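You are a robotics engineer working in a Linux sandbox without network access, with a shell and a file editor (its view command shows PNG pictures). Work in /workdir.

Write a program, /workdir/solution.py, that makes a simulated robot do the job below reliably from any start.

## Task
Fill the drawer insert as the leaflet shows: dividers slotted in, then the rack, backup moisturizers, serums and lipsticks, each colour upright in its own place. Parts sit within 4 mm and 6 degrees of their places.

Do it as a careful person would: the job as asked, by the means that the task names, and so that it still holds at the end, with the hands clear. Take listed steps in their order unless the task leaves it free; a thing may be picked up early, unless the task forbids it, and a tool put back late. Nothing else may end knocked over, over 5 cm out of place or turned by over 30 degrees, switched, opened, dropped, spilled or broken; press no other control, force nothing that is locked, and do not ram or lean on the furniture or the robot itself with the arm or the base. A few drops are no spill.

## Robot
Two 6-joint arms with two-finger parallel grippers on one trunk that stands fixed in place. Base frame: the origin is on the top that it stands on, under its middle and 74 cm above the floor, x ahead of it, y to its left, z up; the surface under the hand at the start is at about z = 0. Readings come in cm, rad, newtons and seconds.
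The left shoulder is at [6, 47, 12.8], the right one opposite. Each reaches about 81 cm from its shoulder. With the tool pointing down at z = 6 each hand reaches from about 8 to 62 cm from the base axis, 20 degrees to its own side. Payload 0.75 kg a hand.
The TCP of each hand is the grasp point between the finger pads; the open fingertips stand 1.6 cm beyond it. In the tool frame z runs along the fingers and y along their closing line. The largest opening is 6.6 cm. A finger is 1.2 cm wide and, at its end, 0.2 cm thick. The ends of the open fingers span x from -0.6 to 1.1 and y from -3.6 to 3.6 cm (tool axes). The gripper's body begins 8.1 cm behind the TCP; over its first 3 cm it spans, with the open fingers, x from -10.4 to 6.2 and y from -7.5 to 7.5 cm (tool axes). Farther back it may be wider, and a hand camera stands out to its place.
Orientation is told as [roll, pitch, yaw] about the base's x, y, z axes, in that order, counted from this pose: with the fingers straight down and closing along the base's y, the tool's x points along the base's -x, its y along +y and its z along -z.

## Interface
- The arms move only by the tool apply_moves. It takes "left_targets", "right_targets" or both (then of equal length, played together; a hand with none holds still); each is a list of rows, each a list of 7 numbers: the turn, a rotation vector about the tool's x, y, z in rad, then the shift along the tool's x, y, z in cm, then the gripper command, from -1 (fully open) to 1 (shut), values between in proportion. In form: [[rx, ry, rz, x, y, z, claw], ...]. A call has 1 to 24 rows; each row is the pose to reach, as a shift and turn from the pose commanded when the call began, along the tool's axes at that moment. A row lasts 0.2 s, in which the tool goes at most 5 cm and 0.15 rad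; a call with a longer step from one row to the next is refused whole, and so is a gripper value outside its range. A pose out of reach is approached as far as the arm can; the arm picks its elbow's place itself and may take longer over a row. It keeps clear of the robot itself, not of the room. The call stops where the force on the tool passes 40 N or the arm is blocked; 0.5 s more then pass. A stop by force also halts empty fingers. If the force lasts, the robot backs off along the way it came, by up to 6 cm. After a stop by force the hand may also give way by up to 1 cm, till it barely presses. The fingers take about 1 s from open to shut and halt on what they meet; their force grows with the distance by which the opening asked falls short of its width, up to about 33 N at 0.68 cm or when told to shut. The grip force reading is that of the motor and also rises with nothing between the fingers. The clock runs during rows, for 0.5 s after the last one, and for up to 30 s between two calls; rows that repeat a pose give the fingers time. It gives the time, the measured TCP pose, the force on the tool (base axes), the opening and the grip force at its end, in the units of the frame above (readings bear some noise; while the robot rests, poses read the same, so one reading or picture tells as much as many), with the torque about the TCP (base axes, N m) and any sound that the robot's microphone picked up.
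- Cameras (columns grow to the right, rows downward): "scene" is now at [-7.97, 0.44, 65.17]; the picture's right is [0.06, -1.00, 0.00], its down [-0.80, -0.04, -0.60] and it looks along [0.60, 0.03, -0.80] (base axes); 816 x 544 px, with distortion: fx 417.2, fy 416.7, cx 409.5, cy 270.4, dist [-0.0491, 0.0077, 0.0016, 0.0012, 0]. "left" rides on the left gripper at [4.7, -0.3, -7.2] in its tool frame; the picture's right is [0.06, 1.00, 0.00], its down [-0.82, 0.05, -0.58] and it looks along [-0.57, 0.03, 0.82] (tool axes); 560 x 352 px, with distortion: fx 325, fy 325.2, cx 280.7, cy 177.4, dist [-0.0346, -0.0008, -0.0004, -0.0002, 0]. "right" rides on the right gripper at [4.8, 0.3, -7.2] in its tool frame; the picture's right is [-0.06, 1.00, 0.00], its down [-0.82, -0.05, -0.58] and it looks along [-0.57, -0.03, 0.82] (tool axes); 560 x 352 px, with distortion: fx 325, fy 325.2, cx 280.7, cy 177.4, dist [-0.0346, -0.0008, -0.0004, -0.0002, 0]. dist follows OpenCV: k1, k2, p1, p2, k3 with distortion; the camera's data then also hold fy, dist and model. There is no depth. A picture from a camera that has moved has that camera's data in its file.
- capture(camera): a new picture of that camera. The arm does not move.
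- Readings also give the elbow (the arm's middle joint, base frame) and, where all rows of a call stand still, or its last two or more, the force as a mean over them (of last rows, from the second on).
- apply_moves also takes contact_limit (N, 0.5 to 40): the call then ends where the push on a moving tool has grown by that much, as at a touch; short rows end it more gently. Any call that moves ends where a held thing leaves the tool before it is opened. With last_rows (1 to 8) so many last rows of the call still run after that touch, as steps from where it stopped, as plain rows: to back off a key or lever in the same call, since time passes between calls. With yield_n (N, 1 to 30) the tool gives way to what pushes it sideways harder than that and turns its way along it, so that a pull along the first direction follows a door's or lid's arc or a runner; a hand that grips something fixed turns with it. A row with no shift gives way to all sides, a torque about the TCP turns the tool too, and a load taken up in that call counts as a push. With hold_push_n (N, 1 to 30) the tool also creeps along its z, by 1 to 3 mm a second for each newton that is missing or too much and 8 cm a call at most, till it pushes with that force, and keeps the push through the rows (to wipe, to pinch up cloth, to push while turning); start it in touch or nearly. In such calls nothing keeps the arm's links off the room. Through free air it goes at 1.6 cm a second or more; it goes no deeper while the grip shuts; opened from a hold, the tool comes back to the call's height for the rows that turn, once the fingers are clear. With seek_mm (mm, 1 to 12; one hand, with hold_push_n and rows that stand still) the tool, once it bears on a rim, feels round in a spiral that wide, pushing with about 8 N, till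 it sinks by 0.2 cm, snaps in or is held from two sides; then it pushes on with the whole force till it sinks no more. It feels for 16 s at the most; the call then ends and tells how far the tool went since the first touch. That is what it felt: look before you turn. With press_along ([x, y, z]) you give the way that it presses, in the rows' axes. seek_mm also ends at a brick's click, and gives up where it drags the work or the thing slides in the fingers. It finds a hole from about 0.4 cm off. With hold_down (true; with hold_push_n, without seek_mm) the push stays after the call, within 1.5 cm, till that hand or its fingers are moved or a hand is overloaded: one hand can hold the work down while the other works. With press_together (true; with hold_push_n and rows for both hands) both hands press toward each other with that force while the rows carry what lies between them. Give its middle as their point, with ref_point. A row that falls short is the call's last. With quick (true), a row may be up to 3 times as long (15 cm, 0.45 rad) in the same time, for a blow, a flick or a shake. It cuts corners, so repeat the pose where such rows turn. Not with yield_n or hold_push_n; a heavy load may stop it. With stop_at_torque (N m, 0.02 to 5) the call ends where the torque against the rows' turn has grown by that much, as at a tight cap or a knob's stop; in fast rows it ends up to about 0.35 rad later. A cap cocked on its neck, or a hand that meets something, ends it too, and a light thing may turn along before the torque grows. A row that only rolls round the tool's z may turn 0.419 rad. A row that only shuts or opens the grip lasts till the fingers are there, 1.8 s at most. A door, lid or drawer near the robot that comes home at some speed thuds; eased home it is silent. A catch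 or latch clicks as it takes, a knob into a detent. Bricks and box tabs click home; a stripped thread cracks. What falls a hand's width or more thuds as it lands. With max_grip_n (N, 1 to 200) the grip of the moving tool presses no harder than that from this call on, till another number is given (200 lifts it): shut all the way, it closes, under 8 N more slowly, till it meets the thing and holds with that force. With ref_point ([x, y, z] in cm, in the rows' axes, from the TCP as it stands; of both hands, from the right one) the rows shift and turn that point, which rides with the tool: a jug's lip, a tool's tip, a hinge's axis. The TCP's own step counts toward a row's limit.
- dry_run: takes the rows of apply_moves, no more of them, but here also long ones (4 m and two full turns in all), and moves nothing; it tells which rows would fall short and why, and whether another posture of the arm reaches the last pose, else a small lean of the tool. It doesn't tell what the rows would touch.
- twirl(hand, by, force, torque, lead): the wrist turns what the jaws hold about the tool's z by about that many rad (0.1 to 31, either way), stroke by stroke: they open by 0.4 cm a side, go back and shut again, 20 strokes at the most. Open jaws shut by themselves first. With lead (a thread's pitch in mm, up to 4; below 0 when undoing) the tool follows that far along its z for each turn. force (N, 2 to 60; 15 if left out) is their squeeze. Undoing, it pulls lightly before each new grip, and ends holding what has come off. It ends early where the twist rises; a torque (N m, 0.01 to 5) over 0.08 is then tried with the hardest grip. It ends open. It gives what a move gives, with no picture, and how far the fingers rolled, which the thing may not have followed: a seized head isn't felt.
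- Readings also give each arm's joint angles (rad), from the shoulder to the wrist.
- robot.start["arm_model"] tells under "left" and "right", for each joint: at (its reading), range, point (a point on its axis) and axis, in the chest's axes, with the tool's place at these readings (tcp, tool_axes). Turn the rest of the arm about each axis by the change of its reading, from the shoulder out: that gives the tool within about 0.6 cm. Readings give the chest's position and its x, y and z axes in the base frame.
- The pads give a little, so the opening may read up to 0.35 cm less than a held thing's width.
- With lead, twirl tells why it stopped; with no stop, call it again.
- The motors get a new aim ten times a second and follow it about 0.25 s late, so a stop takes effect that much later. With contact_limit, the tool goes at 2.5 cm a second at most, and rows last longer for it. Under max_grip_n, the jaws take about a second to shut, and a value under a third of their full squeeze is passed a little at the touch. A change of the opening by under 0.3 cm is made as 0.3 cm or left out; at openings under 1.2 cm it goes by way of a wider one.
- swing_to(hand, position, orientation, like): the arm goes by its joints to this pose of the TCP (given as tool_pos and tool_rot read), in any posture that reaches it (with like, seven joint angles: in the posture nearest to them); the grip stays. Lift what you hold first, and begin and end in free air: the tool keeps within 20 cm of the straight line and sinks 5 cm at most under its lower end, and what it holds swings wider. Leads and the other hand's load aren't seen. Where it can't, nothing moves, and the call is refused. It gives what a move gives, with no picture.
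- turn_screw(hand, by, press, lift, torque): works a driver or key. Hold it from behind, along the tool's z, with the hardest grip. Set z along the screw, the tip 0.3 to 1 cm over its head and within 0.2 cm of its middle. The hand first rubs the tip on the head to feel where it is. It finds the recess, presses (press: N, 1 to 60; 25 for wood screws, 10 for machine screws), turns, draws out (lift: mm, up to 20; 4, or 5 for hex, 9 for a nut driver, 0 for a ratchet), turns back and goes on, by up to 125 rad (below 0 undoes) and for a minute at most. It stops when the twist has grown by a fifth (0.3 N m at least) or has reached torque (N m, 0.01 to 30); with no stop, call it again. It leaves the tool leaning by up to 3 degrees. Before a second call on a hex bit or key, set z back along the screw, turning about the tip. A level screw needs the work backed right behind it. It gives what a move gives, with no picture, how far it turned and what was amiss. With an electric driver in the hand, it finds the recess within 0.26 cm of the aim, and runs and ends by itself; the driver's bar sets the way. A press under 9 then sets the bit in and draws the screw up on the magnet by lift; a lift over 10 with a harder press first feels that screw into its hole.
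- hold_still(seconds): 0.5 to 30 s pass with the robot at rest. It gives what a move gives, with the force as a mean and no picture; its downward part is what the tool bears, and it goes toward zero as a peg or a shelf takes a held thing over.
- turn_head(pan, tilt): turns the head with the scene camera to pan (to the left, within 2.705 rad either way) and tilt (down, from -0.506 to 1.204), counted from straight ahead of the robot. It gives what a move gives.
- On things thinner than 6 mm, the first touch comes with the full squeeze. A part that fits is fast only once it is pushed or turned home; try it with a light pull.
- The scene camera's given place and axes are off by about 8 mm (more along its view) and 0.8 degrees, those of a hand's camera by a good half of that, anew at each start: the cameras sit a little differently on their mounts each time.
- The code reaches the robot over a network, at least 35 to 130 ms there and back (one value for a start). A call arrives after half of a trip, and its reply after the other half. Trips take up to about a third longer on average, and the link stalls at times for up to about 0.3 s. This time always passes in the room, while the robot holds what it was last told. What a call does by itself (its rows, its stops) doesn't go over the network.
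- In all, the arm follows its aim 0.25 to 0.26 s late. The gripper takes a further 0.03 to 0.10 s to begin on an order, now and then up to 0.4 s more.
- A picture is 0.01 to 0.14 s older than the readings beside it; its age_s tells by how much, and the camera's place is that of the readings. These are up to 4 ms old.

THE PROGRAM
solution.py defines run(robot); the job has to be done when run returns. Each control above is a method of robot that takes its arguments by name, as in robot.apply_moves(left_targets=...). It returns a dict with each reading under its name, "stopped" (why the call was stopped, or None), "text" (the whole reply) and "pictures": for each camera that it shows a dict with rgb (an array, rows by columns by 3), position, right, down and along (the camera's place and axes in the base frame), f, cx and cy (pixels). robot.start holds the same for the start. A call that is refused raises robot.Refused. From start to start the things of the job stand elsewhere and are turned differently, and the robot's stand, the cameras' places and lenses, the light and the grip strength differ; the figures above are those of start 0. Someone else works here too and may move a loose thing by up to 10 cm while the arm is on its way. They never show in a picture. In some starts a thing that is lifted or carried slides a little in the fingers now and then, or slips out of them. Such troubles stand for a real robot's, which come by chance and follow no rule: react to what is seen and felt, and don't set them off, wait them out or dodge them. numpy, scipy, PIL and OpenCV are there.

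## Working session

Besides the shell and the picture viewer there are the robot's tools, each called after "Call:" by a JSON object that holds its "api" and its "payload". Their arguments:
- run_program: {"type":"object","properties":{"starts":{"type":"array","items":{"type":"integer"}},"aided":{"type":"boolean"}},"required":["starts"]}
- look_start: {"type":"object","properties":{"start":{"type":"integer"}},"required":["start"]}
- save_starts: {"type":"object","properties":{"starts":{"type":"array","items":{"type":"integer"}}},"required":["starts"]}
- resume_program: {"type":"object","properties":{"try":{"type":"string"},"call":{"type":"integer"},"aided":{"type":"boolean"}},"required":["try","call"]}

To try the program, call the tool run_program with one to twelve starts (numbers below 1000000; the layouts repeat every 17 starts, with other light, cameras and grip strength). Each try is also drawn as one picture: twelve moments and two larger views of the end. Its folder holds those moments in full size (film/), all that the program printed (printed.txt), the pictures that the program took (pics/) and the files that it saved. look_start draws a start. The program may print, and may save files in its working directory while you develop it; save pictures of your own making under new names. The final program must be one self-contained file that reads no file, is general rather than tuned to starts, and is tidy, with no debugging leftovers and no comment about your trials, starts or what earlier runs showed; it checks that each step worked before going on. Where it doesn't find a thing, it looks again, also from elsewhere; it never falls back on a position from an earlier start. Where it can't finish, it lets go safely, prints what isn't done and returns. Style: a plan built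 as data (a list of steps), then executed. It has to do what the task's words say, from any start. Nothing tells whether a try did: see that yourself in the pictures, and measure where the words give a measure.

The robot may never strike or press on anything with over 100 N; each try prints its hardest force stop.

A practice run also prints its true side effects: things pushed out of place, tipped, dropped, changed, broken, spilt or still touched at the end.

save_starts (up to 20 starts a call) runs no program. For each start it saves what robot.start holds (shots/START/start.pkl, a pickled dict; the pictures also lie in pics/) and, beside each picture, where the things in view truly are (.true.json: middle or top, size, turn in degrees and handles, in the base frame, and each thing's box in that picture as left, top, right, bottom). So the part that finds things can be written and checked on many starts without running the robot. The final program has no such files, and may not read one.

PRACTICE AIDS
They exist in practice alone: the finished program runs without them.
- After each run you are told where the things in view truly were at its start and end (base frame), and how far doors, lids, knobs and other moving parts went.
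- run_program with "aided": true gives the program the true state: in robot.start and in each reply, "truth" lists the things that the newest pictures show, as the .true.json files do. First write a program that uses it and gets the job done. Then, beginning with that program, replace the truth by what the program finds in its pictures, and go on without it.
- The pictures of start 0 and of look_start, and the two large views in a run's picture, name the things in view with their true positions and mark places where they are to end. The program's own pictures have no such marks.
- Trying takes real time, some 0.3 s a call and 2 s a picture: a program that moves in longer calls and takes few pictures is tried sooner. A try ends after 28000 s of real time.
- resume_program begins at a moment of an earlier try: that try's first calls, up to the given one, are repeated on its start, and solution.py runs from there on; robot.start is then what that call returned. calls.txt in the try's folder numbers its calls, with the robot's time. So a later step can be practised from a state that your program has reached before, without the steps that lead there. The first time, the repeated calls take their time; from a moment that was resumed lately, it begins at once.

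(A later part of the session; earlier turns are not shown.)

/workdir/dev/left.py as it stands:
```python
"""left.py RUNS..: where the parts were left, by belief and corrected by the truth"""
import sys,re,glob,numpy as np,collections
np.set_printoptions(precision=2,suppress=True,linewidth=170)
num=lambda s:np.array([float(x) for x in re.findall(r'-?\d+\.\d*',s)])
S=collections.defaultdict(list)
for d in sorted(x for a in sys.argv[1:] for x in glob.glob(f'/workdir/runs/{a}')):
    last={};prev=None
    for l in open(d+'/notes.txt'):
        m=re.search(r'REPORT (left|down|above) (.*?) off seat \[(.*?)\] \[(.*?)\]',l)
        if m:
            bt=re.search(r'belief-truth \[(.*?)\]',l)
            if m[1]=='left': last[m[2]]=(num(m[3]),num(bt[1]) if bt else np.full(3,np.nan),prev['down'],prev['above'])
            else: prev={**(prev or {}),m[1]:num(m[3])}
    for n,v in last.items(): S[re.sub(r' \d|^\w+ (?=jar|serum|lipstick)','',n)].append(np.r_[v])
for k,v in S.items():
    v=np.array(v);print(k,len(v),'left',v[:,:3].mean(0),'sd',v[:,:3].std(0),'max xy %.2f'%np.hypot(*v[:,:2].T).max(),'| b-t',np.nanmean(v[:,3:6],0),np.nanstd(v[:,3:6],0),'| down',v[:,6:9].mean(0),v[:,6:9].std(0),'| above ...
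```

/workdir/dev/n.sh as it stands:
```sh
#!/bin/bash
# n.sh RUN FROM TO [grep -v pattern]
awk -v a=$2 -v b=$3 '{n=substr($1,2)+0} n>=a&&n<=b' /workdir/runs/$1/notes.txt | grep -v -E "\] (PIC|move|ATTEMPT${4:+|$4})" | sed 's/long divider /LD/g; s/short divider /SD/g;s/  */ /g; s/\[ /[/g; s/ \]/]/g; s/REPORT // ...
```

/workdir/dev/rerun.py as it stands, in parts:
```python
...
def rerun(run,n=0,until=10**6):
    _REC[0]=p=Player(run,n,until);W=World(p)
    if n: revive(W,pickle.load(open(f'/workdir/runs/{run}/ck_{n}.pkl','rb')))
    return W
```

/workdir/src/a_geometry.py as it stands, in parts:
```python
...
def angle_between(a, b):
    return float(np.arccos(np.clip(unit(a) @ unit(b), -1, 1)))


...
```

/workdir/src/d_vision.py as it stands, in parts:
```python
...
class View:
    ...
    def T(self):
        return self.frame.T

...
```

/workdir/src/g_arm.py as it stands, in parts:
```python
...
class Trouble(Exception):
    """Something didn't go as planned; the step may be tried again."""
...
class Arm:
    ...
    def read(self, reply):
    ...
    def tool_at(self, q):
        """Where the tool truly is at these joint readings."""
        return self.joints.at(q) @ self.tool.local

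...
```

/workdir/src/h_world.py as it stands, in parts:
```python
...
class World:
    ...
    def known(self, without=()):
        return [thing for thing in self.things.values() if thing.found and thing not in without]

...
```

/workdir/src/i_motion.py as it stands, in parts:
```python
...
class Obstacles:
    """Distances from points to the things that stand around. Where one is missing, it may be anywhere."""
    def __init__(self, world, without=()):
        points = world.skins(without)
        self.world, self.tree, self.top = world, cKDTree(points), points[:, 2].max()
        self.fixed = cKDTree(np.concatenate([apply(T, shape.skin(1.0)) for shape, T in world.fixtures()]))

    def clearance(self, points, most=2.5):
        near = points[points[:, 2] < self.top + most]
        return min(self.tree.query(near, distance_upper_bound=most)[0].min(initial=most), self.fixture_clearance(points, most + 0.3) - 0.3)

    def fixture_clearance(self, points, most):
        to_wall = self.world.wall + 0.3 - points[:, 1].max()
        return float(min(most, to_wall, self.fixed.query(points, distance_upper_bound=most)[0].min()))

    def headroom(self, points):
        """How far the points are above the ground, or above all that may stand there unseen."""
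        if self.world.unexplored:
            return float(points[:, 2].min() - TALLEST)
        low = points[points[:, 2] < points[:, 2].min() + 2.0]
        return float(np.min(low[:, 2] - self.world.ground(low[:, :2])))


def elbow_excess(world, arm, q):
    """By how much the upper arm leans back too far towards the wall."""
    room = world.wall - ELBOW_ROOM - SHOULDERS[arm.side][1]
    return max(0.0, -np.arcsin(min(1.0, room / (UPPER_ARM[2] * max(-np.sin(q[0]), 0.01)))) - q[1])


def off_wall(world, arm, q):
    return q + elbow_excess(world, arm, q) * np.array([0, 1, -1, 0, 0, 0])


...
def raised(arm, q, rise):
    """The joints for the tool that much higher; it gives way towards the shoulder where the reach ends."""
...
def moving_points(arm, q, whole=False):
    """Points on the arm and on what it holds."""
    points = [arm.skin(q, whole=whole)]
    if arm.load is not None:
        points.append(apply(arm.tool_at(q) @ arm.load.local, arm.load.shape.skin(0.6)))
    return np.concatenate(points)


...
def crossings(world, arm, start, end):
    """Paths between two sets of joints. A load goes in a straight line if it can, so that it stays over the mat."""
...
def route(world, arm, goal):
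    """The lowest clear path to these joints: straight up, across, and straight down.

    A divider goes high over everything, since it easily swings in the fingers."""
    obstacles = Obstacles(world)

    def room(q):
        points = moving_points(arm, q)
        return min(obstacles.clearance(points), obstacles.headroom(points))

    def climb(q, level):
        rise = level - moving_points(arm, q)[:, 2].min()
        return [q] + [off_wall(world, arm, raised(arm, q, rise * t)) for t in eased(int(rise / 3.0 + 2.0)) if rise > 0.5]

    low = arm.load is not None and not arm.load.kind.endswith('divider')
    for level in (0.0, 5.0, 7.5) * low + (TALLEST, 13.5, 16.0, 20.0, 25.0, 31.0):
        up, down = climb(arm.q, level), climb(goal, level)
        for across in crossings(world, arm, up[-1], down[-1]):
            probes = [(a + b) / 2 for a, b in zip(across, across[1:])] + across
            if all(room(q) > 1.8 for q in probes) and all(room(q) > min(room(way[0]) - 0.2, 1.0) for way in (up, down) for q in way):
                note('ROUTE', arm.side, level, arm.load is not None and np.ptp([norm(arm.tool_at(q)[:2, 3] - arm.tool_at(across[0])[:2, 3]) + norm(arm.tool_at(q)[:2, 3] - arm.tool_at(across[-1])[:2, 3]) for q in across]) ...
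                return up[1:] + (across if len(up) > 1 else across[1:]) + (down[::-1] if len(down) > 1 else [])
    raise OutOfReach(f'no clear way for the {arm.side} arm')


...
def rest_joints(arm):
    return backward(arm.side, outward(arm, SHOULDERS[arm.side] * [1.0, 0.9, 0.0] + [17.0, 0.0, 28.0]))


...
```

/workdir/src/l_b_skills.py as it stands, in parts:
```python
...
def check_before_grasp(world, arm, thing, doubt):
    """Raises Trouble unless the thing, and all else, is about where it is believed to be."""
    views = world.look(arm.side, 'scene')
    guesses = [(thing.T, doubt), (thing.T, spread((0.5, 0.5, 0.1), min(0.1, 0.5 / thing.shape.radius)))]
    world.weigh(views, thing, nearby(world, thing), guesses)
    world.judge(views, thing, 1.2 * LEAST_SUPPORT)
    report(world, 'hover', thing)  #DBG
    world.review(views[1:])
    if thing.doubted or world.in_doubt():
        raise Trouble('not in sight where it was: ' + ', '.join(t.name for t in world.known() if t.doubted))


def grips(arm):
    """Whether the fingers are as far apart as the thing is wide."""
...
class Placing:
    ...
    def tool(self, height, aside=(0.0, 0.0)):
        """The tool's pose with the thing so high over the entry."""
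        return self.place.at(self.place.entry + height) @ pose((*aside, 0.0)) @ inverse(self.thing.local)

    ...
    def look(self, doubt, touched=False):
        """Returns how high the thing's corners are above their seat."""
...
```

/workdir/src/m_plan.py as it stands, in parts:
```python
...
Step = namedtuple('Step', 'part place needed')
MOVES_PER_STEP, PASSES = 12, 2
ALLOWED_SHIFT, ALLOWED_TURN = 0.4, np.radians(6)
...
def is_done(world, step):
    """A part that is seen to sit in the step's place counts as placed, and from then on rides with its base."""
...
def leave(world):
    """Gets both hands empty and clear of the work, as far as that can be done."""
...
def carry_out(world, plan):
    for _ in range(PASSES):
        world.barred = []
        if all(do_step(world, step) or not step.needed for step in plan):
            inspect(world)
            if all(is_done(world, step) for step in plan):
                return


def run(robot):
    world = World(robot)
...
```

View /workdir/runs/026_start112/film.png

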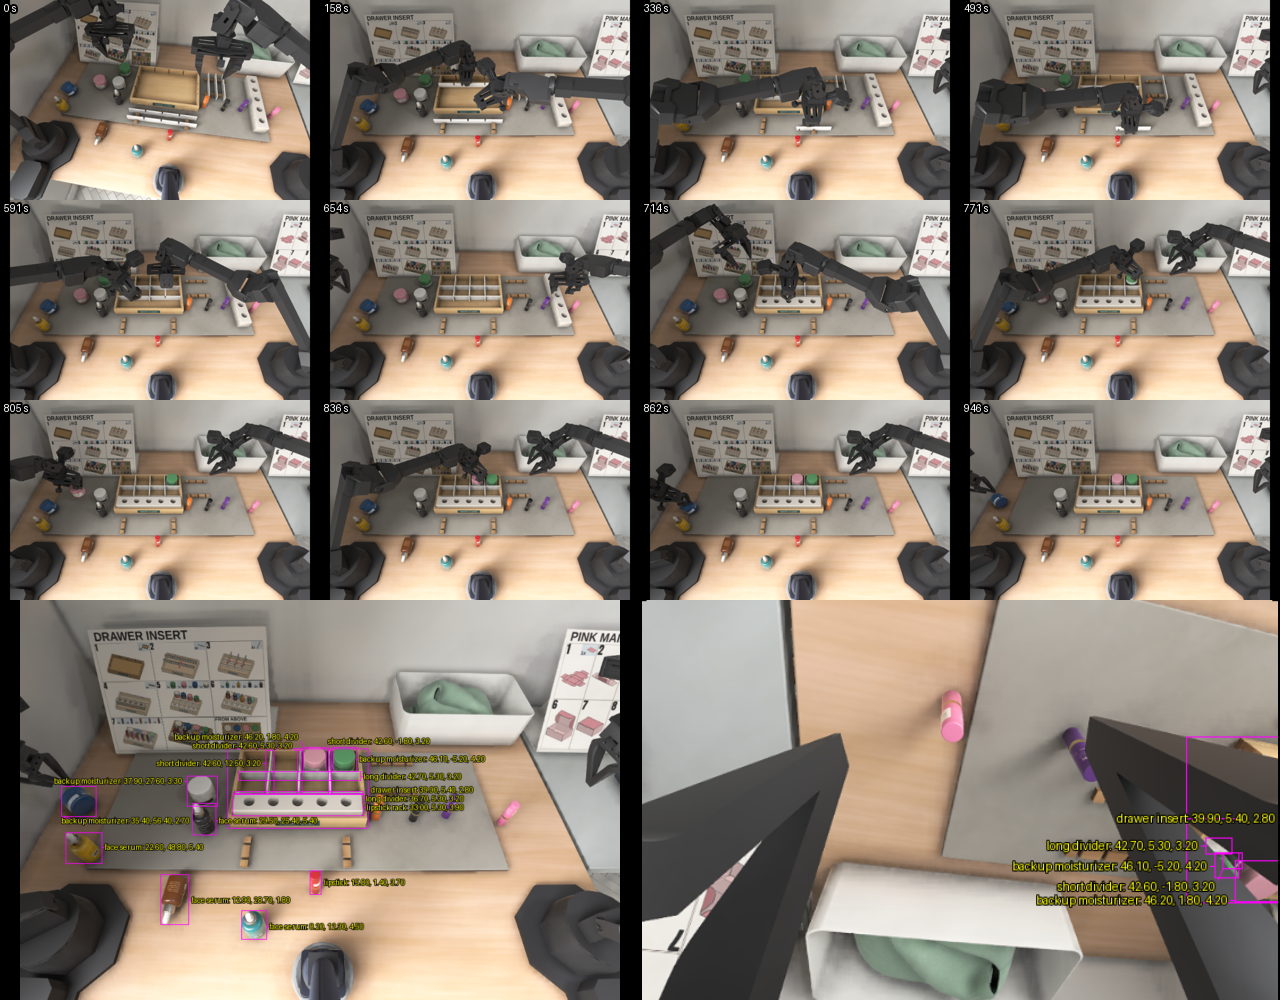

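```bash
cd /workdir; head -20 runs/026_start112/printed.txt; dev/n.sh 026_start112 0 500 "WATCH|DRY|POST|DOWN|ROUTE" | grep -n -E "blue jar" | head -20;  dev/n.sh 026_start112 440 500 | head -80
```

```text
missing []
blue jar: no clear way for the left arm
blue jar: no clear way for the left arm
blue jar: no clear way for the left arm
blue jar: no clear way for the left arm
blue jar: no clear way for the left arm
blue jar: no clear way for the left arm
blue jar: no clear way for the left arm
blue jar: no clear way for the left arm
blue jar: no clear way for the left arm
blue jar: no clear way for the left arm
blue jar: no clear way for the left arm
blue jar: no clear way for the left arm
white jar: no clear way for the left arm
white jar: no clear way for the left arm
white jar: no clear way for the left arm
white jar: no clear way for the left arm
white jar: no clear way for the left arm
white jar: no clear way for the left arm
white jar: no clear way for the left arm
15:[57] SEARCH blue jar True [31.828 50.484 2.989] tilt 7 sup .59 [51. 34. 33. 30.]
262:[468] CHECKPOINT blue jar cpu 295.895
263:[468] MOVE blue jar 4.873 ('left', array([.384, . , 5.181]), array([46.037, 8.809, 1.753]))
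264:[472] hover blue jar
268:[477] hover blue jar
272:[480] GRIPPED blue jar 5.23 [-.055 -.094 -.066 -.005 .002 -.001]
273:[483] lifted blue jar
275:[483] CHECKPOINT blue jar cpu 298.845
277:[484] CHECKPOINT blue jar cpu 299.174
279:[484] CHECKPOINT blue jar cpu 299.501
281:[484] CHECKPOINT blue jar cpu 299.839
283:[484] CHECKPOINT blue jar cpu 300.161
285:[484] CHECKPOINT blue jar cpu 300.495
287:[484] CHECKPOINT blue jar cpu 300.806
289:[484] CHECKPOINT blue jar cpu 301.162
291:[484] CHECKPOINT blue jar cpu 301.549
293:[484] CHECKPOINT blue jar cpu 301.967
295:[484] CHECKPOINT blue jar cpu 302.328
540:[487] CHECKPOINT blue jar cpu 381.485
542:[487] CHECKPOINT blue jar cpu 381.768
[440] REACHED [-.022 -.048 .031 -.001 .001 -.001]
[441] GRIPPED pink jar 5.3 [. -.027 -.019 -.002 -.002 -.004]
[444] WATCH pink jar .61(131)/.64(32) all .62 moved .8
[444] WATCH pink jar .61(131)/.64(32) all .62 moved .726
[444] lifted pink jar
[444] ROUTE left 7.5 1.348
[445] DRY left every row is in reach
[446] POST now .098 .06
[446] POST [.085 .087 .088 .09 .09 .09 .093 .093 .095 .096 .105 .109 .109 .114 .115 .119 .128 .132]
[449] WATCH pink jar .58(128)/.69(40)/.43(29) all .63 moved 2.216
[449] WATCH pink jar .59(132)/.67(40)/.43(29) all .63 moved 2.015
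[449] above pink jar off [-.16 .02 3.86] [1.3 .7 -.3]
[449] SETTLE .155 .546 [1. 1. -1. 1. 1. 2.]
[450] SETTLE .158 .34 [1. -4. -. 1. -4. -.]
[451] SETTLE .066 .028 [3. -5. 1. -4. -6. 2.]
[454] WATCH pink jar .59(129)/.68(32)/.44(28) all .64 moved 2.115
[454] WATCH pink jar .59(128)/.70(32)/.44(28) all .64 moved 1.95
[454] above pink jar off [.06 .04 3.37] [.4 -.3 .1]
[454] SETTLE .073 .047 [3. -5. 1. -4. -6. 2.]
[455] DOWN [.101 .097 .003 .004 .001 .004] [1. -1.7 3.8]
[458] WATCH pink jar .55(131)/.54(27)/.44(27) all .63 moved 1.424
[458] WATCH pink jar .54(129)/.55(26)/.44(27) all .63 moved 1.426
[458] down pink jar off [.07 .11 2.15] [.3 .2 .2]
[459] DOWN [.082 -.026 .033 .003 .003 -.002] [2. -2.5 6.2]
[462] WATCH pink jar .50(116)/.48(21)/.22(20) all .62 moved 1.562
[462] WATCH pink jar .50(117)/.43(21)/.24(20) all .62 moved 1.586
[462] down pink jar off [.04 .02 .06] [. .1 -.1]
[468] WATCH pink jar .75(94)/.52(28)/.57(43) all .63 moved 1.663
[468] WATCH pink jar .75(92)/.51(26)/.60(42) all .63 moved 1.367
[468] left pink jar off [.04 -.08 .02] [-.7 -.2 -.]
[468] CHECKPOINT blue jar cpu 295.895
[468] MOVE blue jar 4.873 ('left', array([.384, . , 5.181]), array([46.037, 8.809, 1.753]))
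[468] ROUTE left 11.0 False
[469] DRY left every row is in reach
[472] WATCH blue jar .51(73)/.60(50) all .54 moved 2.132
[472] WATCH blue jar .55(70)/.69(45) all .60 moved 1.953
[472] hover blue jar
[473] SETTLE .199 4.819 [1. -3. 1. -2. -3. 1.]
[474] SETTLE .297 .032 [1. -1. -4. 15. -3. -8.]
[475] SETTLE .046 .042 [1. -. -6. 17. 2. -12.]
[477] WATCH blue jar .35(134)/.45(35) all .37 moved 4.271
[477] WATCH blue jar .40(112)/.50(31) all .42 moved 4.986
[477] hover blue jar
[477] SETTLE .827 .091 [1. -. -6. 17. 2. -12.]
[478] SETTLE .074 .004 [1. -3. -5. 15. -2. -11.]
[479] REACHED [-.036 -.053 -.047 -.002 -.003 -.007]
[480] GRIPPED blue jar 5.23 [-.055 -.094 -.066 -.005 .002 -.001]
[483] WATCH blue jar .43(155)/.62(36) all .46 moved 2.673
[483] WATCH blue jar .42(155)/.61(35) all .45 moved 1.371
[483] lifted blue jar
[483] TROUBLE no clear way for the left arm
[483] CHECKPOINT blue jar cpu 298.845
[484] TROUBLE no clear way for the left arm
[484] CHECKPOINT blue jar cpu 299.174
[484] TROUBLE no clear way for the left arm
[484] CHECKPOINT blue jar cpu 299.501
[484] TROUBLE no clear way for the left arm
[484] CHECKPOINT blue jar cpu 299.839
[484] TROUBLE no clear way for the left arm
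[484] CHECKPOINT blue jar cpu 300.161
[484] TROUBLE no clear way for the left arm
[484] CHECKPOINT blue jar cpu 300.495
[484] TROUBLE no clear way for the left arm
[484] CHECKPOINT blue jar cpu 300.806
[484] TROUBLE no clear way for the left arm
[484] CHECKPOINT blue jar cpu 301.162
[484] TROUBLE no clear way for the left arm
[484] CHECKPOINT blue jar cpu 301.549
[484] TROUBLE no clear way for the left arm
[484] CHECKPOINT blue jar cpu 301.967
[484] TROUBLE no clear way for the left arm
[484] CHECKPOINT blue jar cpu 302.328
[484] TROUBLE no clear way for the left arm
[484] CHECKPOINT white jar cpu 302.734
[484] TROUBLE no clear way for the left arm
[484] CHECKPOINT white jar cpu 303.105
[484] TROUBLE no clear way for the left arm
[484] CHECKPOINT white jar cpu 303.475
[484] TROUBLE no clear way for the left arm
[484] CHECKPOINT white jar cpu 303.836
```

```bash
cd /workdir; cat > dev/t49.py <<'E'
exec(open('/workdir/dev/rerun.py').read())
W=rerun('026_start112',483);a=W.arms['left'];print(a.q,a.tool.T,W.wall,W.room[:3,3],W.unexplored, a.load and a.load.name,elbow_excess(W,a,a.q))
ob=Obstacles(W)
def room(q):
    p=moving_points(a,q);return np.array([ob.clearance(p),ob.headroom(p),ob.fixture_clearance(p,9),p[:,1].max()])
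print(room(a.q))
for rise in (1,2,4,8,12,16):
    q=off_wall(W,a,raised(a,a.q,rise));print(rise,q,room(q),a.tool_at(q)[:3,3])
g=rest_joints(a)
for c in crossings(W,a,raised(a,a.q,6),g):
    print('--')
    for q in c: print(room(q),a.tool_at(q)[:3,3])
E
export OMP_NUM_THREADS=1; python3 dev/t49.py; dev/n.sh 026_start112 484 500 "TROUBLE|CHECKPOINT" | head -30
```

```text
[ 0.529 -0.173  2.293 -0.465  1.111  0.999] [[-0.957  0.224  0.185 32.608]
 [ 0.138  0.91  -0.39  52.839]
 [-0.256 -0.348 -0.902  9.847]
 [ 0.     0.     0.     1.   ]] 63.13769045625437 [35.631  5.138  0.   ] False blue jar 0.0
[-2.029  4.398 -1.729 65.166]
1 [ 0.529 -0.192  2.273 -0.457  1.144  0.979] [-2.029  5.398 -1.729 65.166] [32.608 52.839 10.847]
2 [ 0.529 -0.21   2.253 -0.45   1.178  0.96 ] [-2.029  6.398 -1.729 65.166] [32.608 52.839 11.847]
4 [ 0.529 -0.24   2.209 -0.437  1.244  0.924] [-2.029  8.398 -1.729 65.166] [32.608 52.839 13.847]
8 [ 0.529 -0.285  2.11  -0.421  1.373  0.858] [-2.029 12.398 -1.729 65.166] [32.608 52.839 17.847]
12 [ 0.53  -0.309  1.996 -0.413  1.497  0.798] [-2.029 16.398 -1.729 65.166] [32.608 52.839 21.847]
16 [ 0.53  -0.315  1.868 -0.413  1.619  0.74 ] [-2.029 20.398 -1.729 65.166] [32.608 52.839 25.847]
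--
[-2.029 10.398 -1.729 65.166] [32.608 52.839 15.847]
[-1.328 11.104 -1.028 64.466] [32.071 52.236 16.531]
[ 0.259 12.509  0.559 62.879] [30.999 51.031 17.899]
[ 2.5   14.006  3.114 60.323] [29.389 49.223 19.952]
[ 2.5   15.834  5.477 57.961] [27.78  47.415 22.004]
[ 2.5   17.939  7.976 55.462] [26.171 45.607 24.057]
[ 2.5   20.029  9.    52.886] [24.561 43.799 26.109]
[ 2.5   21.418  9.    53.118] [23.488 42.594 27.478]
[ 2.5   22.113  9.    54.049] [22.952 41.991 28.162]
--
[-2.029 10.398 -1.729 65.166] [32.608 52.839 15.847]
[-0.927 11.094 -0.627 64.065] [32.398 51.836 16.521]
[ 1.345 12.246  1.645 61.793] [31.815 49.945 17.871]
[ 2.5   13.674  4.902 58.536] [30.579 47.435 19.904]
[ 2.5   15.784  7.532 55.906] [28.994 45.36  21.954]
[ 2.5   17.904  9.    53.604] [27.143 43.749 24.022]
[ 2.5   20.017  9.    52.058] [25.105 42.622 26.097]
[ 2.5   21.416  9.    53.355] [23.678 42.146 27.476]
[ 2.5   22.113  9.    54.049] [22.952 41.991 28.162]
[484] ROUTE right 11.0 False
[485] DRY right every row is in reach
[487] WATCH rack .71(263) all .70 moved 1.23
[487] WATCH rack .71(265) all .70 moved 1.387
[487] inspect .71 rack off [-.07 -.03 .03] [.2 -.2 -.4]
[487] WATCH pink jar .53(47) all .68 moved .706
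[487] WATCH pink jar .52(49) all .68 moved .752
[487] inspect .53 pink jar off [.02 -.09 .01] [-.7 -.1 -.]
[487] WATCH green jar .41(80) all .66 moved .614
[487] WATCH green jar .44(79) all .66 moved 1.183
[487] inspect .44 green jar off [-.17 .21 .01] [1.6 2.2 -.1]
[487] ROUTE right 11.0 False
[488] DRY right every row is in reach
[490] WATCH rack .72(262) all .71 moved .8
[490] WATCH rack .72(259) all .70 moved 1.116
[490] inspect .72 rack off [-.08 -.02 .03] [.2 -.2 -.4]
[490] WATCH pink jar .52(57) all .68 moved .548
[490] WATCH pink jar .54(55) all .69 moved .607
[490] inspect .52 pink jar off [.03 -.09 .01] [-.7 -.2 -.]
[490] WATCH green jar .45(83) all .66 moved .702
[490] WATCH green jar .45(80) all .66 moved .608
[490] inspect .45 green jar off [-.22 .28 .03] [2.9 2.8 -.1]
[492] ROUTE right 11.0 False
```

```bash
cd /workdir; cat dev/ov.py; cat dev/pp.py | head -30; grep -E "^\[4(7[0-9]|8[0-3])\] PIC" runs/026_start112/notes.txt
```

```text
"""ov.py RUN CK UNTIL thing calls..: replays from a checkpoint and draws the thing's edge points (green: borne out) in the pictures of these calls"""
exec(open('/workdir/dev/rerun.py').read())
QUIET[0]=True
run_,ck,until,name=sys.argv[1],int(sys.argv[2]),int(sys.argv[3]),sys.argv[4]
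W=rerun(run_,ck,until);ims={};want=[int(a) for a in sys.argv[5:]];ids={}
def detail(v,e):
    px=v.project(apply(e.thing.T,e.points))[0];m=e.misses();k=np.argmin(np.abs(m)+9*(e.weight==0),1)
    for i in range(0,len(e),max(1,len(e)//14)):
        t=lambda d:tones(v.sample(px[i]+d*e.across[i]))
        print([list(COLOURS)[x] for x in e.sides[i]],"miss %.1f w %.2f"%(m[i,k[i]],e.weight[i,k[i]]),"want",e.change[i].round(2),"got",np.r_[(t(2)-t(-2))[0],(t(3)-t(-3))[1:]].round(2),"sd",np.sqrt(e.leeway[i]).round(2),v.sample(px[i]+np.array([[-3],[3]])*e.across[i]).round().ravel())
_l=World.look
def look(s,*c):
    v=_l(s,*c)
    for k,x in enumerate(v): x.n=_REC[0].n-len(v)+1+k
    return v
World.look=look
_w=World.weigh
def weigh(s,views,thing,*a):
    r=_w(s,views,thing,*a)
    for v in views:
        if v.n in want:
            e=Edges(v,s.things[name],s.scene(v),4.0);e.search(4);ims[v.n]=draw(v,[e],1.5 if v.camera!='scene' else 1)
            print(v.n,v.camera,"%.2f"%e.support().mean(),len(e))
            if os.environ.get("D"): detail(v,e)
    return r
World.weigh=weigh
if os.path.exists('/workdir/v/a.png'): os.remove('/workdir/v/a.png')
plan=make_plan(W)
try:
    if ck<80: search(W,[t for t in W.things.values() if t.doubted or not t.found])
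    for step in plan: is_done(W,step)
    carry_out(W,plan)
except End as e: print(e)
tile([ims[n] for n in sorted(ims)],2,'/workdir/v/a.png')
"""pp.py RUN cols scale call... : tiles the pictures of those calls (hand pictures flipped) into v/a.png"""
import sys
exec(open('/workdir/dev/lib.py').read())
t=Try(sys.argv[1]);ims=[];sc=float(sys.argv[3])
for a in sys.argv[4:]:
    n,*crop=a.split(':');n=int(n)
    for c,p in t.reply(n)['pictures'].items():
        im=p['rgb'][...,::-1]
        if c!='scene': im=im[::-1,::-1]
        if crop: x0,y0,x1,y1=map(int,crop[0].split(','));im=im[y0:y1,x0:x1]
        k=sc*(float(crop[1]) if len(crop)>1 else 1)
        im=cv2.resize(np.ascontiguousarray(im),None,fx=k,fy=k,interpolation=cv2.INTER_CUBIC if k>1 else cv2.INTER_AREA)
        cv2.putText(im,f'{n}',(3,14),0,.5,(0,255,255),1);ims.append(im)
if os.path.exists('/workdir/v/a.png'): os.remove('/workdir/v/a.png')
tile(ims,int(sys.argv[2]),'/workdir/v/a.png')
[471] PIC left -
[472] PIC scene -
[476] PIC left -
[477] PIC scene -
[482] PIC left -
[483] PIC scene -
```

```bash
cd /workdir; cp -r src /tmp/src_now; export OMP_NUM_THREADS=1; cat >> dev/ov.py <<'E'
E
sed -i 's/print(v.n,v.camera,"%.2f"%e.support().mean(),len(e))/print(v.n,v.camera,"%.2f"%e.support().mean(),len(e),s.things[name].middle,s.things[name].T[:3,2])/' dev/ov.py; python3 dev/ov.py 026_start112 468 483 "blue jar" 471 472 476 477 482 483
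```

```text
471 left 0.52 88 [32.102 50.482  2.779] [-0.177  0.062  0.982]
472 scene 0.62 63 [32.102 50.482  2.779] [-0.177  0.062  0.982]
476 left 0.64 139 [31.938 50.287  3.048] [-0.001  0.359  0.933]
477 scene 0.50 40 [31.938 50.287  3.048] [-0.001  0.359  0.933]
482 left 0.42 196 [32.18  52.06   7.513] [0.005 0.35  0.937]
483 scene 0.63 46 [32.18  52.06   7.513] [0.005 0.35  0.937]
blue jar: no clear way for the left arm
end
```

View /workdir/v/a.png

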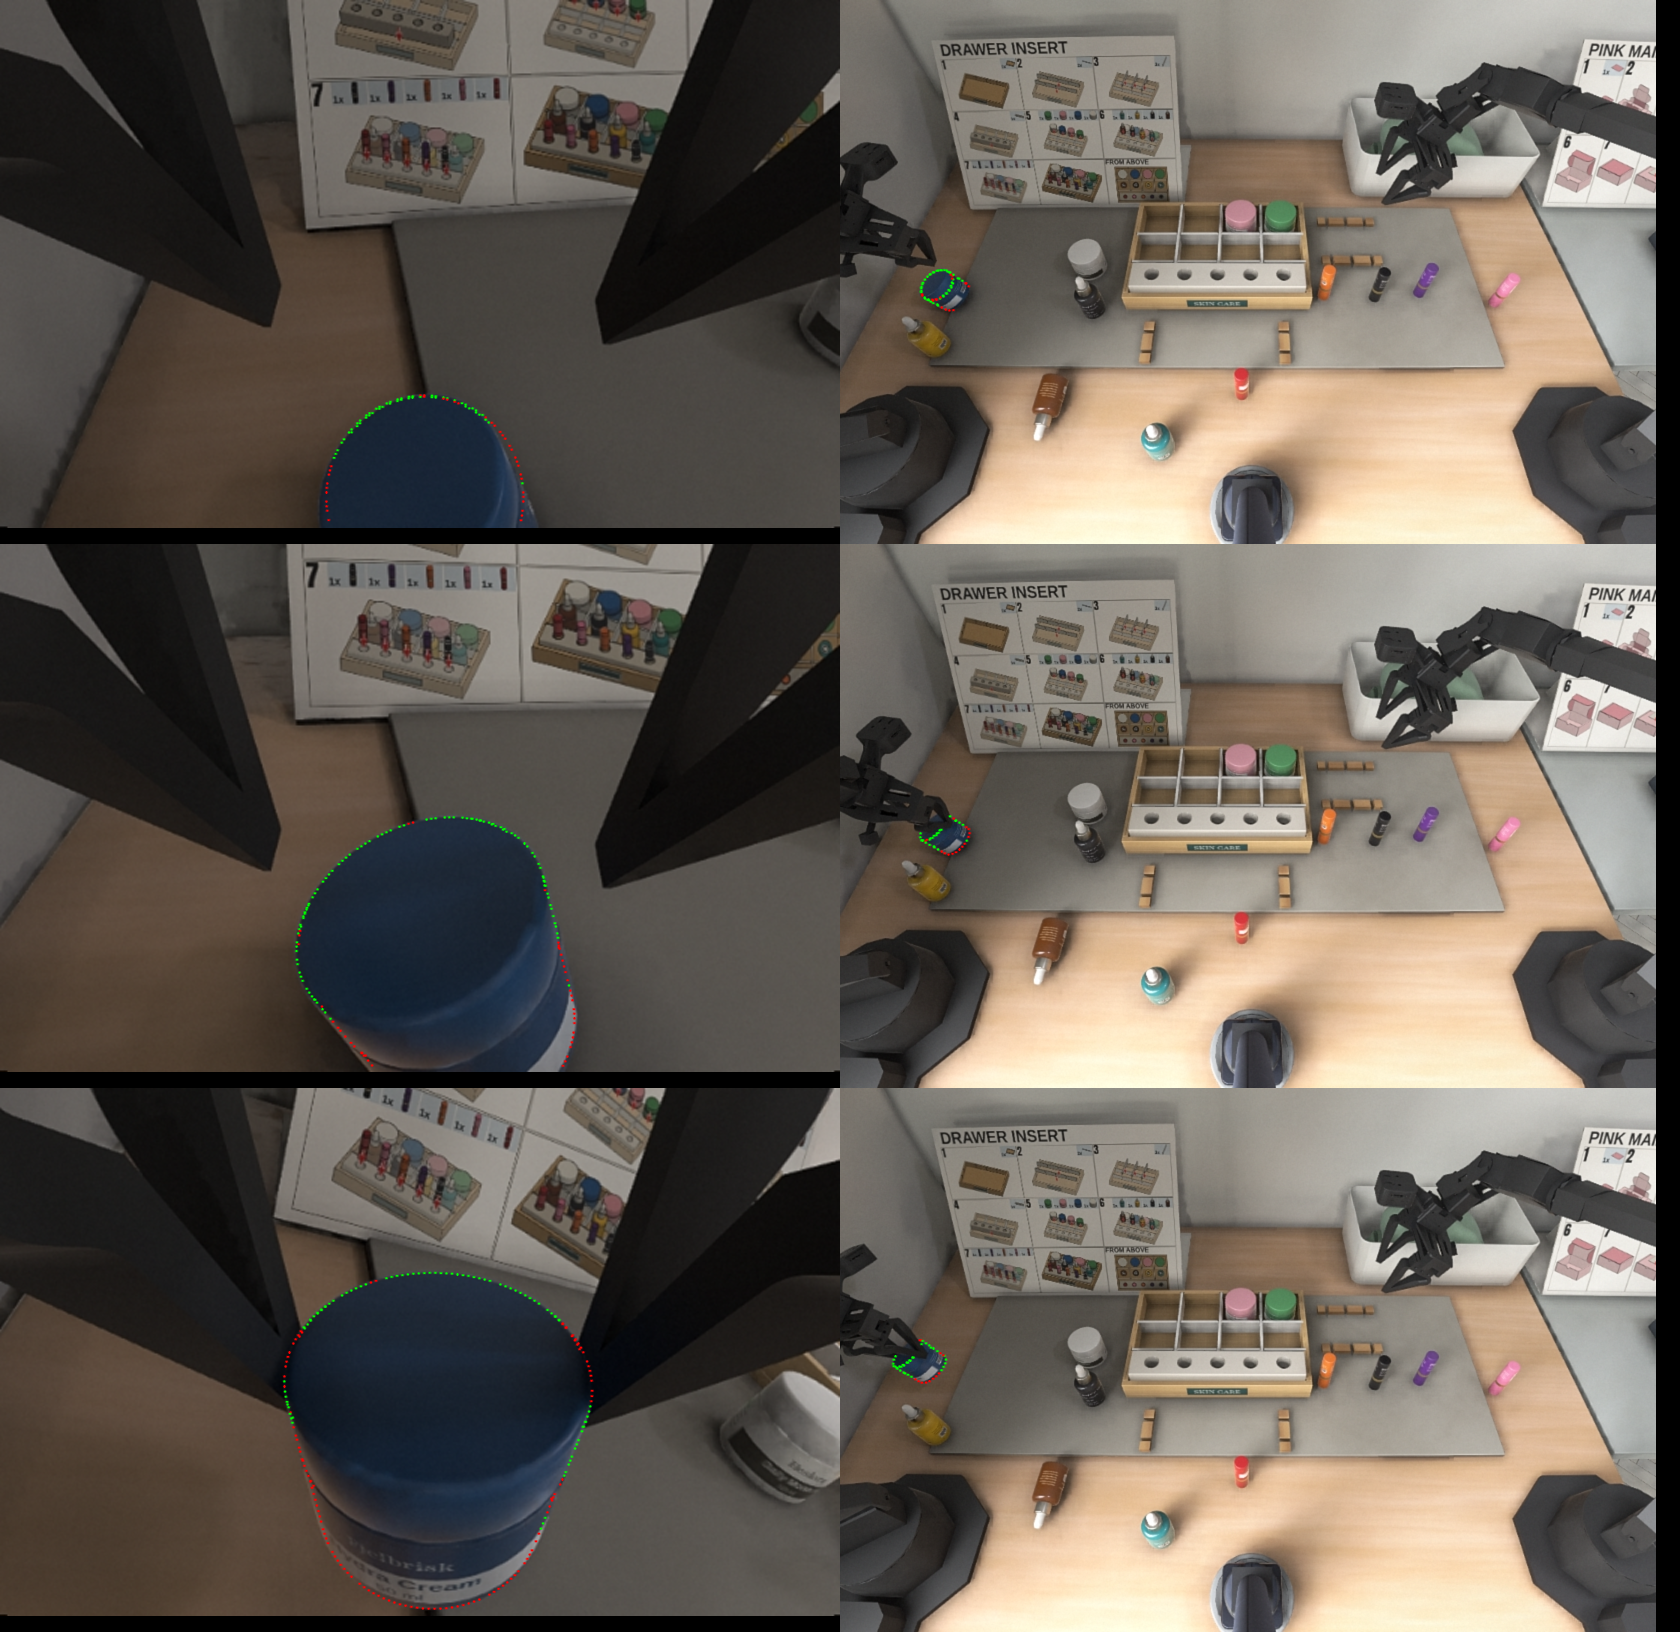

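```bash
cd /workdir; python3 - <<'E'
p='src/i_motion.py';s=open(p).read()
s=s.replace('''        self.world, self.tree, self.top = world, cKDTree(points), points[:, 2].max()
''','''        self.world, self.wall, self.tree, self.top = world, world.wall, cKDTree(points), points[:, 2].max()
''')
s=s.replace("to_wall = self.world.wall + 0.3","to_wall = self.wall + 0.3")
s=s.replace('''    A divider goes high over everything, since it easily swings in the fingers."""
    obstacles = Obstacles(world)
''','''    A divider goes high over everything, since it easily swings in the fingers. The hand may keep as near to the wall as it is."""
    obstacles = Obstacles(world)
    obstacles.wall = max(world.wall, moving_points(arm, arm.q)[:, 1].max() + 2.2)
''')
open(p,'w').write(s)
p='src/l_b_skills.py';s=open(p).read()
s=s.replace('''    """Raises Trouble unless the thing, and all else, is about where it is believed to be."""
    views = world.look(arm.side, 'scene')
''','''    """Raises Trouble unless the thing, and all else, is about where it is believed to be."""
    views, axis = world.look(arm.side, 'scene'), thing.T[:3, 2]
''')
s=s.replace('''        raise Trouble('not in sight where it was: ' + ', '.join(t.name for t in world.known() if t.doubted))
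''','''        raise Trouble('not in sight where it was: ' + ', '.join(t.name for t in world.known() if t.doubted))
    if angle_between(thing.T[:3, 2], axis) > 0.2:
        raise Trouble(f'the {thing.name} leans another way than it seemed')
''')
open(p,'w').write(s)
p='src/m_plan.py';s=open(p).read()
s=s.replace('''            if all(is_done(world, step) for step in plan):
                return

''','''            if all(is_done(world, step) for step in plan):
                return
        leave(world)

''')
s=s.replace("MOVES_PER_STEP, PASSES = 12, 2","MOVES_PER_STEP, PASSES = 12, 3")
open(p,'w').write(s)
E
cat > dev/ends.py <<'E'
"""ends.py RUNGLOB: the insert in the last large view of each try, enlarged, and a check of the true places"""
import sys,glob,cv2,numpy as np,os
ims=[]
for d in sorted(glob.glob('/workdir/runs/'+sys.argv[1])):
    fs=sorted(glob.glob(d+'/film/*'));
    f=[x for x in fs if 'end' in os.path.basename(x)] or fs
    print(d,[os.path.basename(x) for x in fs][-4:])
E
python3 dev/ends.py "026_start10*"; ls runs/026_start102/ | grep -v ck_; ls runs/026_start102/film; tail -5 runs/026_start102/calls.txt | cut -c1-200
```

```text
/workdir/runs/026_start102 ['08_1678s.png', '09_1723s.png', '10_1775s.png', '11_1823s.png']
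/workdir/runs/026_start105 ['08_1830s.png', '09_1851s.png', '10_1874s.png', '11_1928s.png']
/workdir/runs/026_start109 ['08_1603s.png', '09_1651s.png', '10_1669s.png', '11_1723s.png']
calls.txt
film
film.png
notes.txt
pics
printed.txt
replies.pkl
solution.py
00_0s.png
01_923s.png
02_1180s.png
03_1370s.png
04_1444s.png
05_1552s.png
06_1581s.png
07_1647s.png
08_1678s.png
09_1723s.png
10_1775s.png
11_1823s.png
1110 1800.7 s apply_moves
1111 1801.0 s dry_run
1112 1804.7 s apply_moves
1113 1804.8 s capture
1114 1823.0 s apply_moves
```

```bash
cd /workdir; cat > dev/ends.py <<'E'
"""ends.py RUNGLOB..: the last moment of each try, the middle of it enlarged"""
import sys,glob,cv2,numpy as np,os
ims=[]
for d in sorted(x for a in sys.argv[1:] for x in glob.glob('/workdir/runs/'+a)):
    im=cv2.imread(sorted(glob.glob(d+'/film/*'))[-1]);h,w=im.shape[:2]
    big=cv2.resize(im[int(.27*h):int(.62*h),int(.3*w):int(.65*w)],(450,300),interpolation=cv2.INTER_CUBIC)
    im=np.hstack([cv2.resize(im,(330,220),interpolation=cv2.INTER_AREA)[np.minimum(np.arange(300),219)],big]);im[220:,:330]=0
    cv2.putText(im,os.path.basename(d),(5,260),0,.8,(0,255,255),2);ims.append(im)
if len(ims)%2: ims.append(0*ims[0])
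cv2.imwrite('/workdir/v/a.png',np.vstack([np.hstack(ims[k:k+2]) for k in range(0,len(ims),2)]))
E
python3 dev/ends.py "026_*"; python3 dev/left.py "026_*"; grep -h TROUBLE runs/026_start1{02,05,09,13,17}/notes.txt; grep -c AGAIN runs/026_*/notes.txt
```

```text
long divider 12 left [-0.01  0.01  0.05] sd [0.04 0.05 0.02] max xy 0.10 | b-t [nan nan nan] [nan nan nan] | down [-0.02 -0.01  0.07] [0.05 0.07 0.04] | above sd [0.05 0.07]
short divider 18 left [-0.06 -0.03  0.06] sd [0.04 0.04 0.02] max xy 0.15 | b-t [nan nan nan] [nan nan nan] | down [-0.05 -0.05  0.08] [0.04 0.05 0.04] | above sd [0.04 0.04]
rack 6 left [-0.09 -0.06  0.09] sd [0.11 0.05 0.03] max xy 0.22 | b-t [nan nan nan] [nan nan nan] | down [-0.06 -0.02  0.34] [0.08 0.03 0.08] | above sd [0.04 0.03]
jar 22 left [0.01 0.   0.02] sd [0.05 0.08 0.02] max xy 0.19 | b-t [nan nan nan] [nan nan nan] | down [ 0.02 -0.    0.09] [0.08 0.08 0.07] | above sd [0.05 0.06]
serum 20 left [ 0.   -0.04 -0.01] sd [0.11 0.07 0.03] max xy 0.31 | b-t [nan nan nan] [nan nan nan] | down [ 0.06 -0.09  0.01] [0.12 0.09 0.08] | above sd [0.09 0.06]
lipstick 25 left [ 0.01  0.03 -0.  ] sd [0.07 0.14 0.04] max xy 0.48 | b-t [nan nan nan] [nan nan nan] | down [-0.02  0.02  0.03] [0.08 0.09 0.07] | above sd [0.07 0.06]
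runs/026_start102/notes.txt:1
runs/026_start105/notes.txt:0
runs/026_start109/notes.txt:0
runs/026_start112/notes.txt:0
runs/026_start113/notes.txt:0
runs/026_start117/notes.txt:0/workdir/dev/left.py:16: RuntimeWarning: Mean of empty slice
  v=np.array(v);print(k,len(v),'left',v[:,:3].mean(0),'sd',v[:,:3].std(0),'max xy %.2f'%np.hypot(*v[:,:2].T).max(),'| b-t',np.nanmean(v[:,3:6],0),np.nanstd(v[:,3:6],0),'| down',v[:,6:9].mean(0),v[:,6:9].std(0),'| above sd',v[:,9:11].std(0))
numpy/lib/_nanfunctions_impl.py:2015: RuntimeWarning: Degrees of freedom <= 0 for slice.
  var = nanvar(a, axis=axis, dtype=dtype, out=out, ddof=ddof,
```

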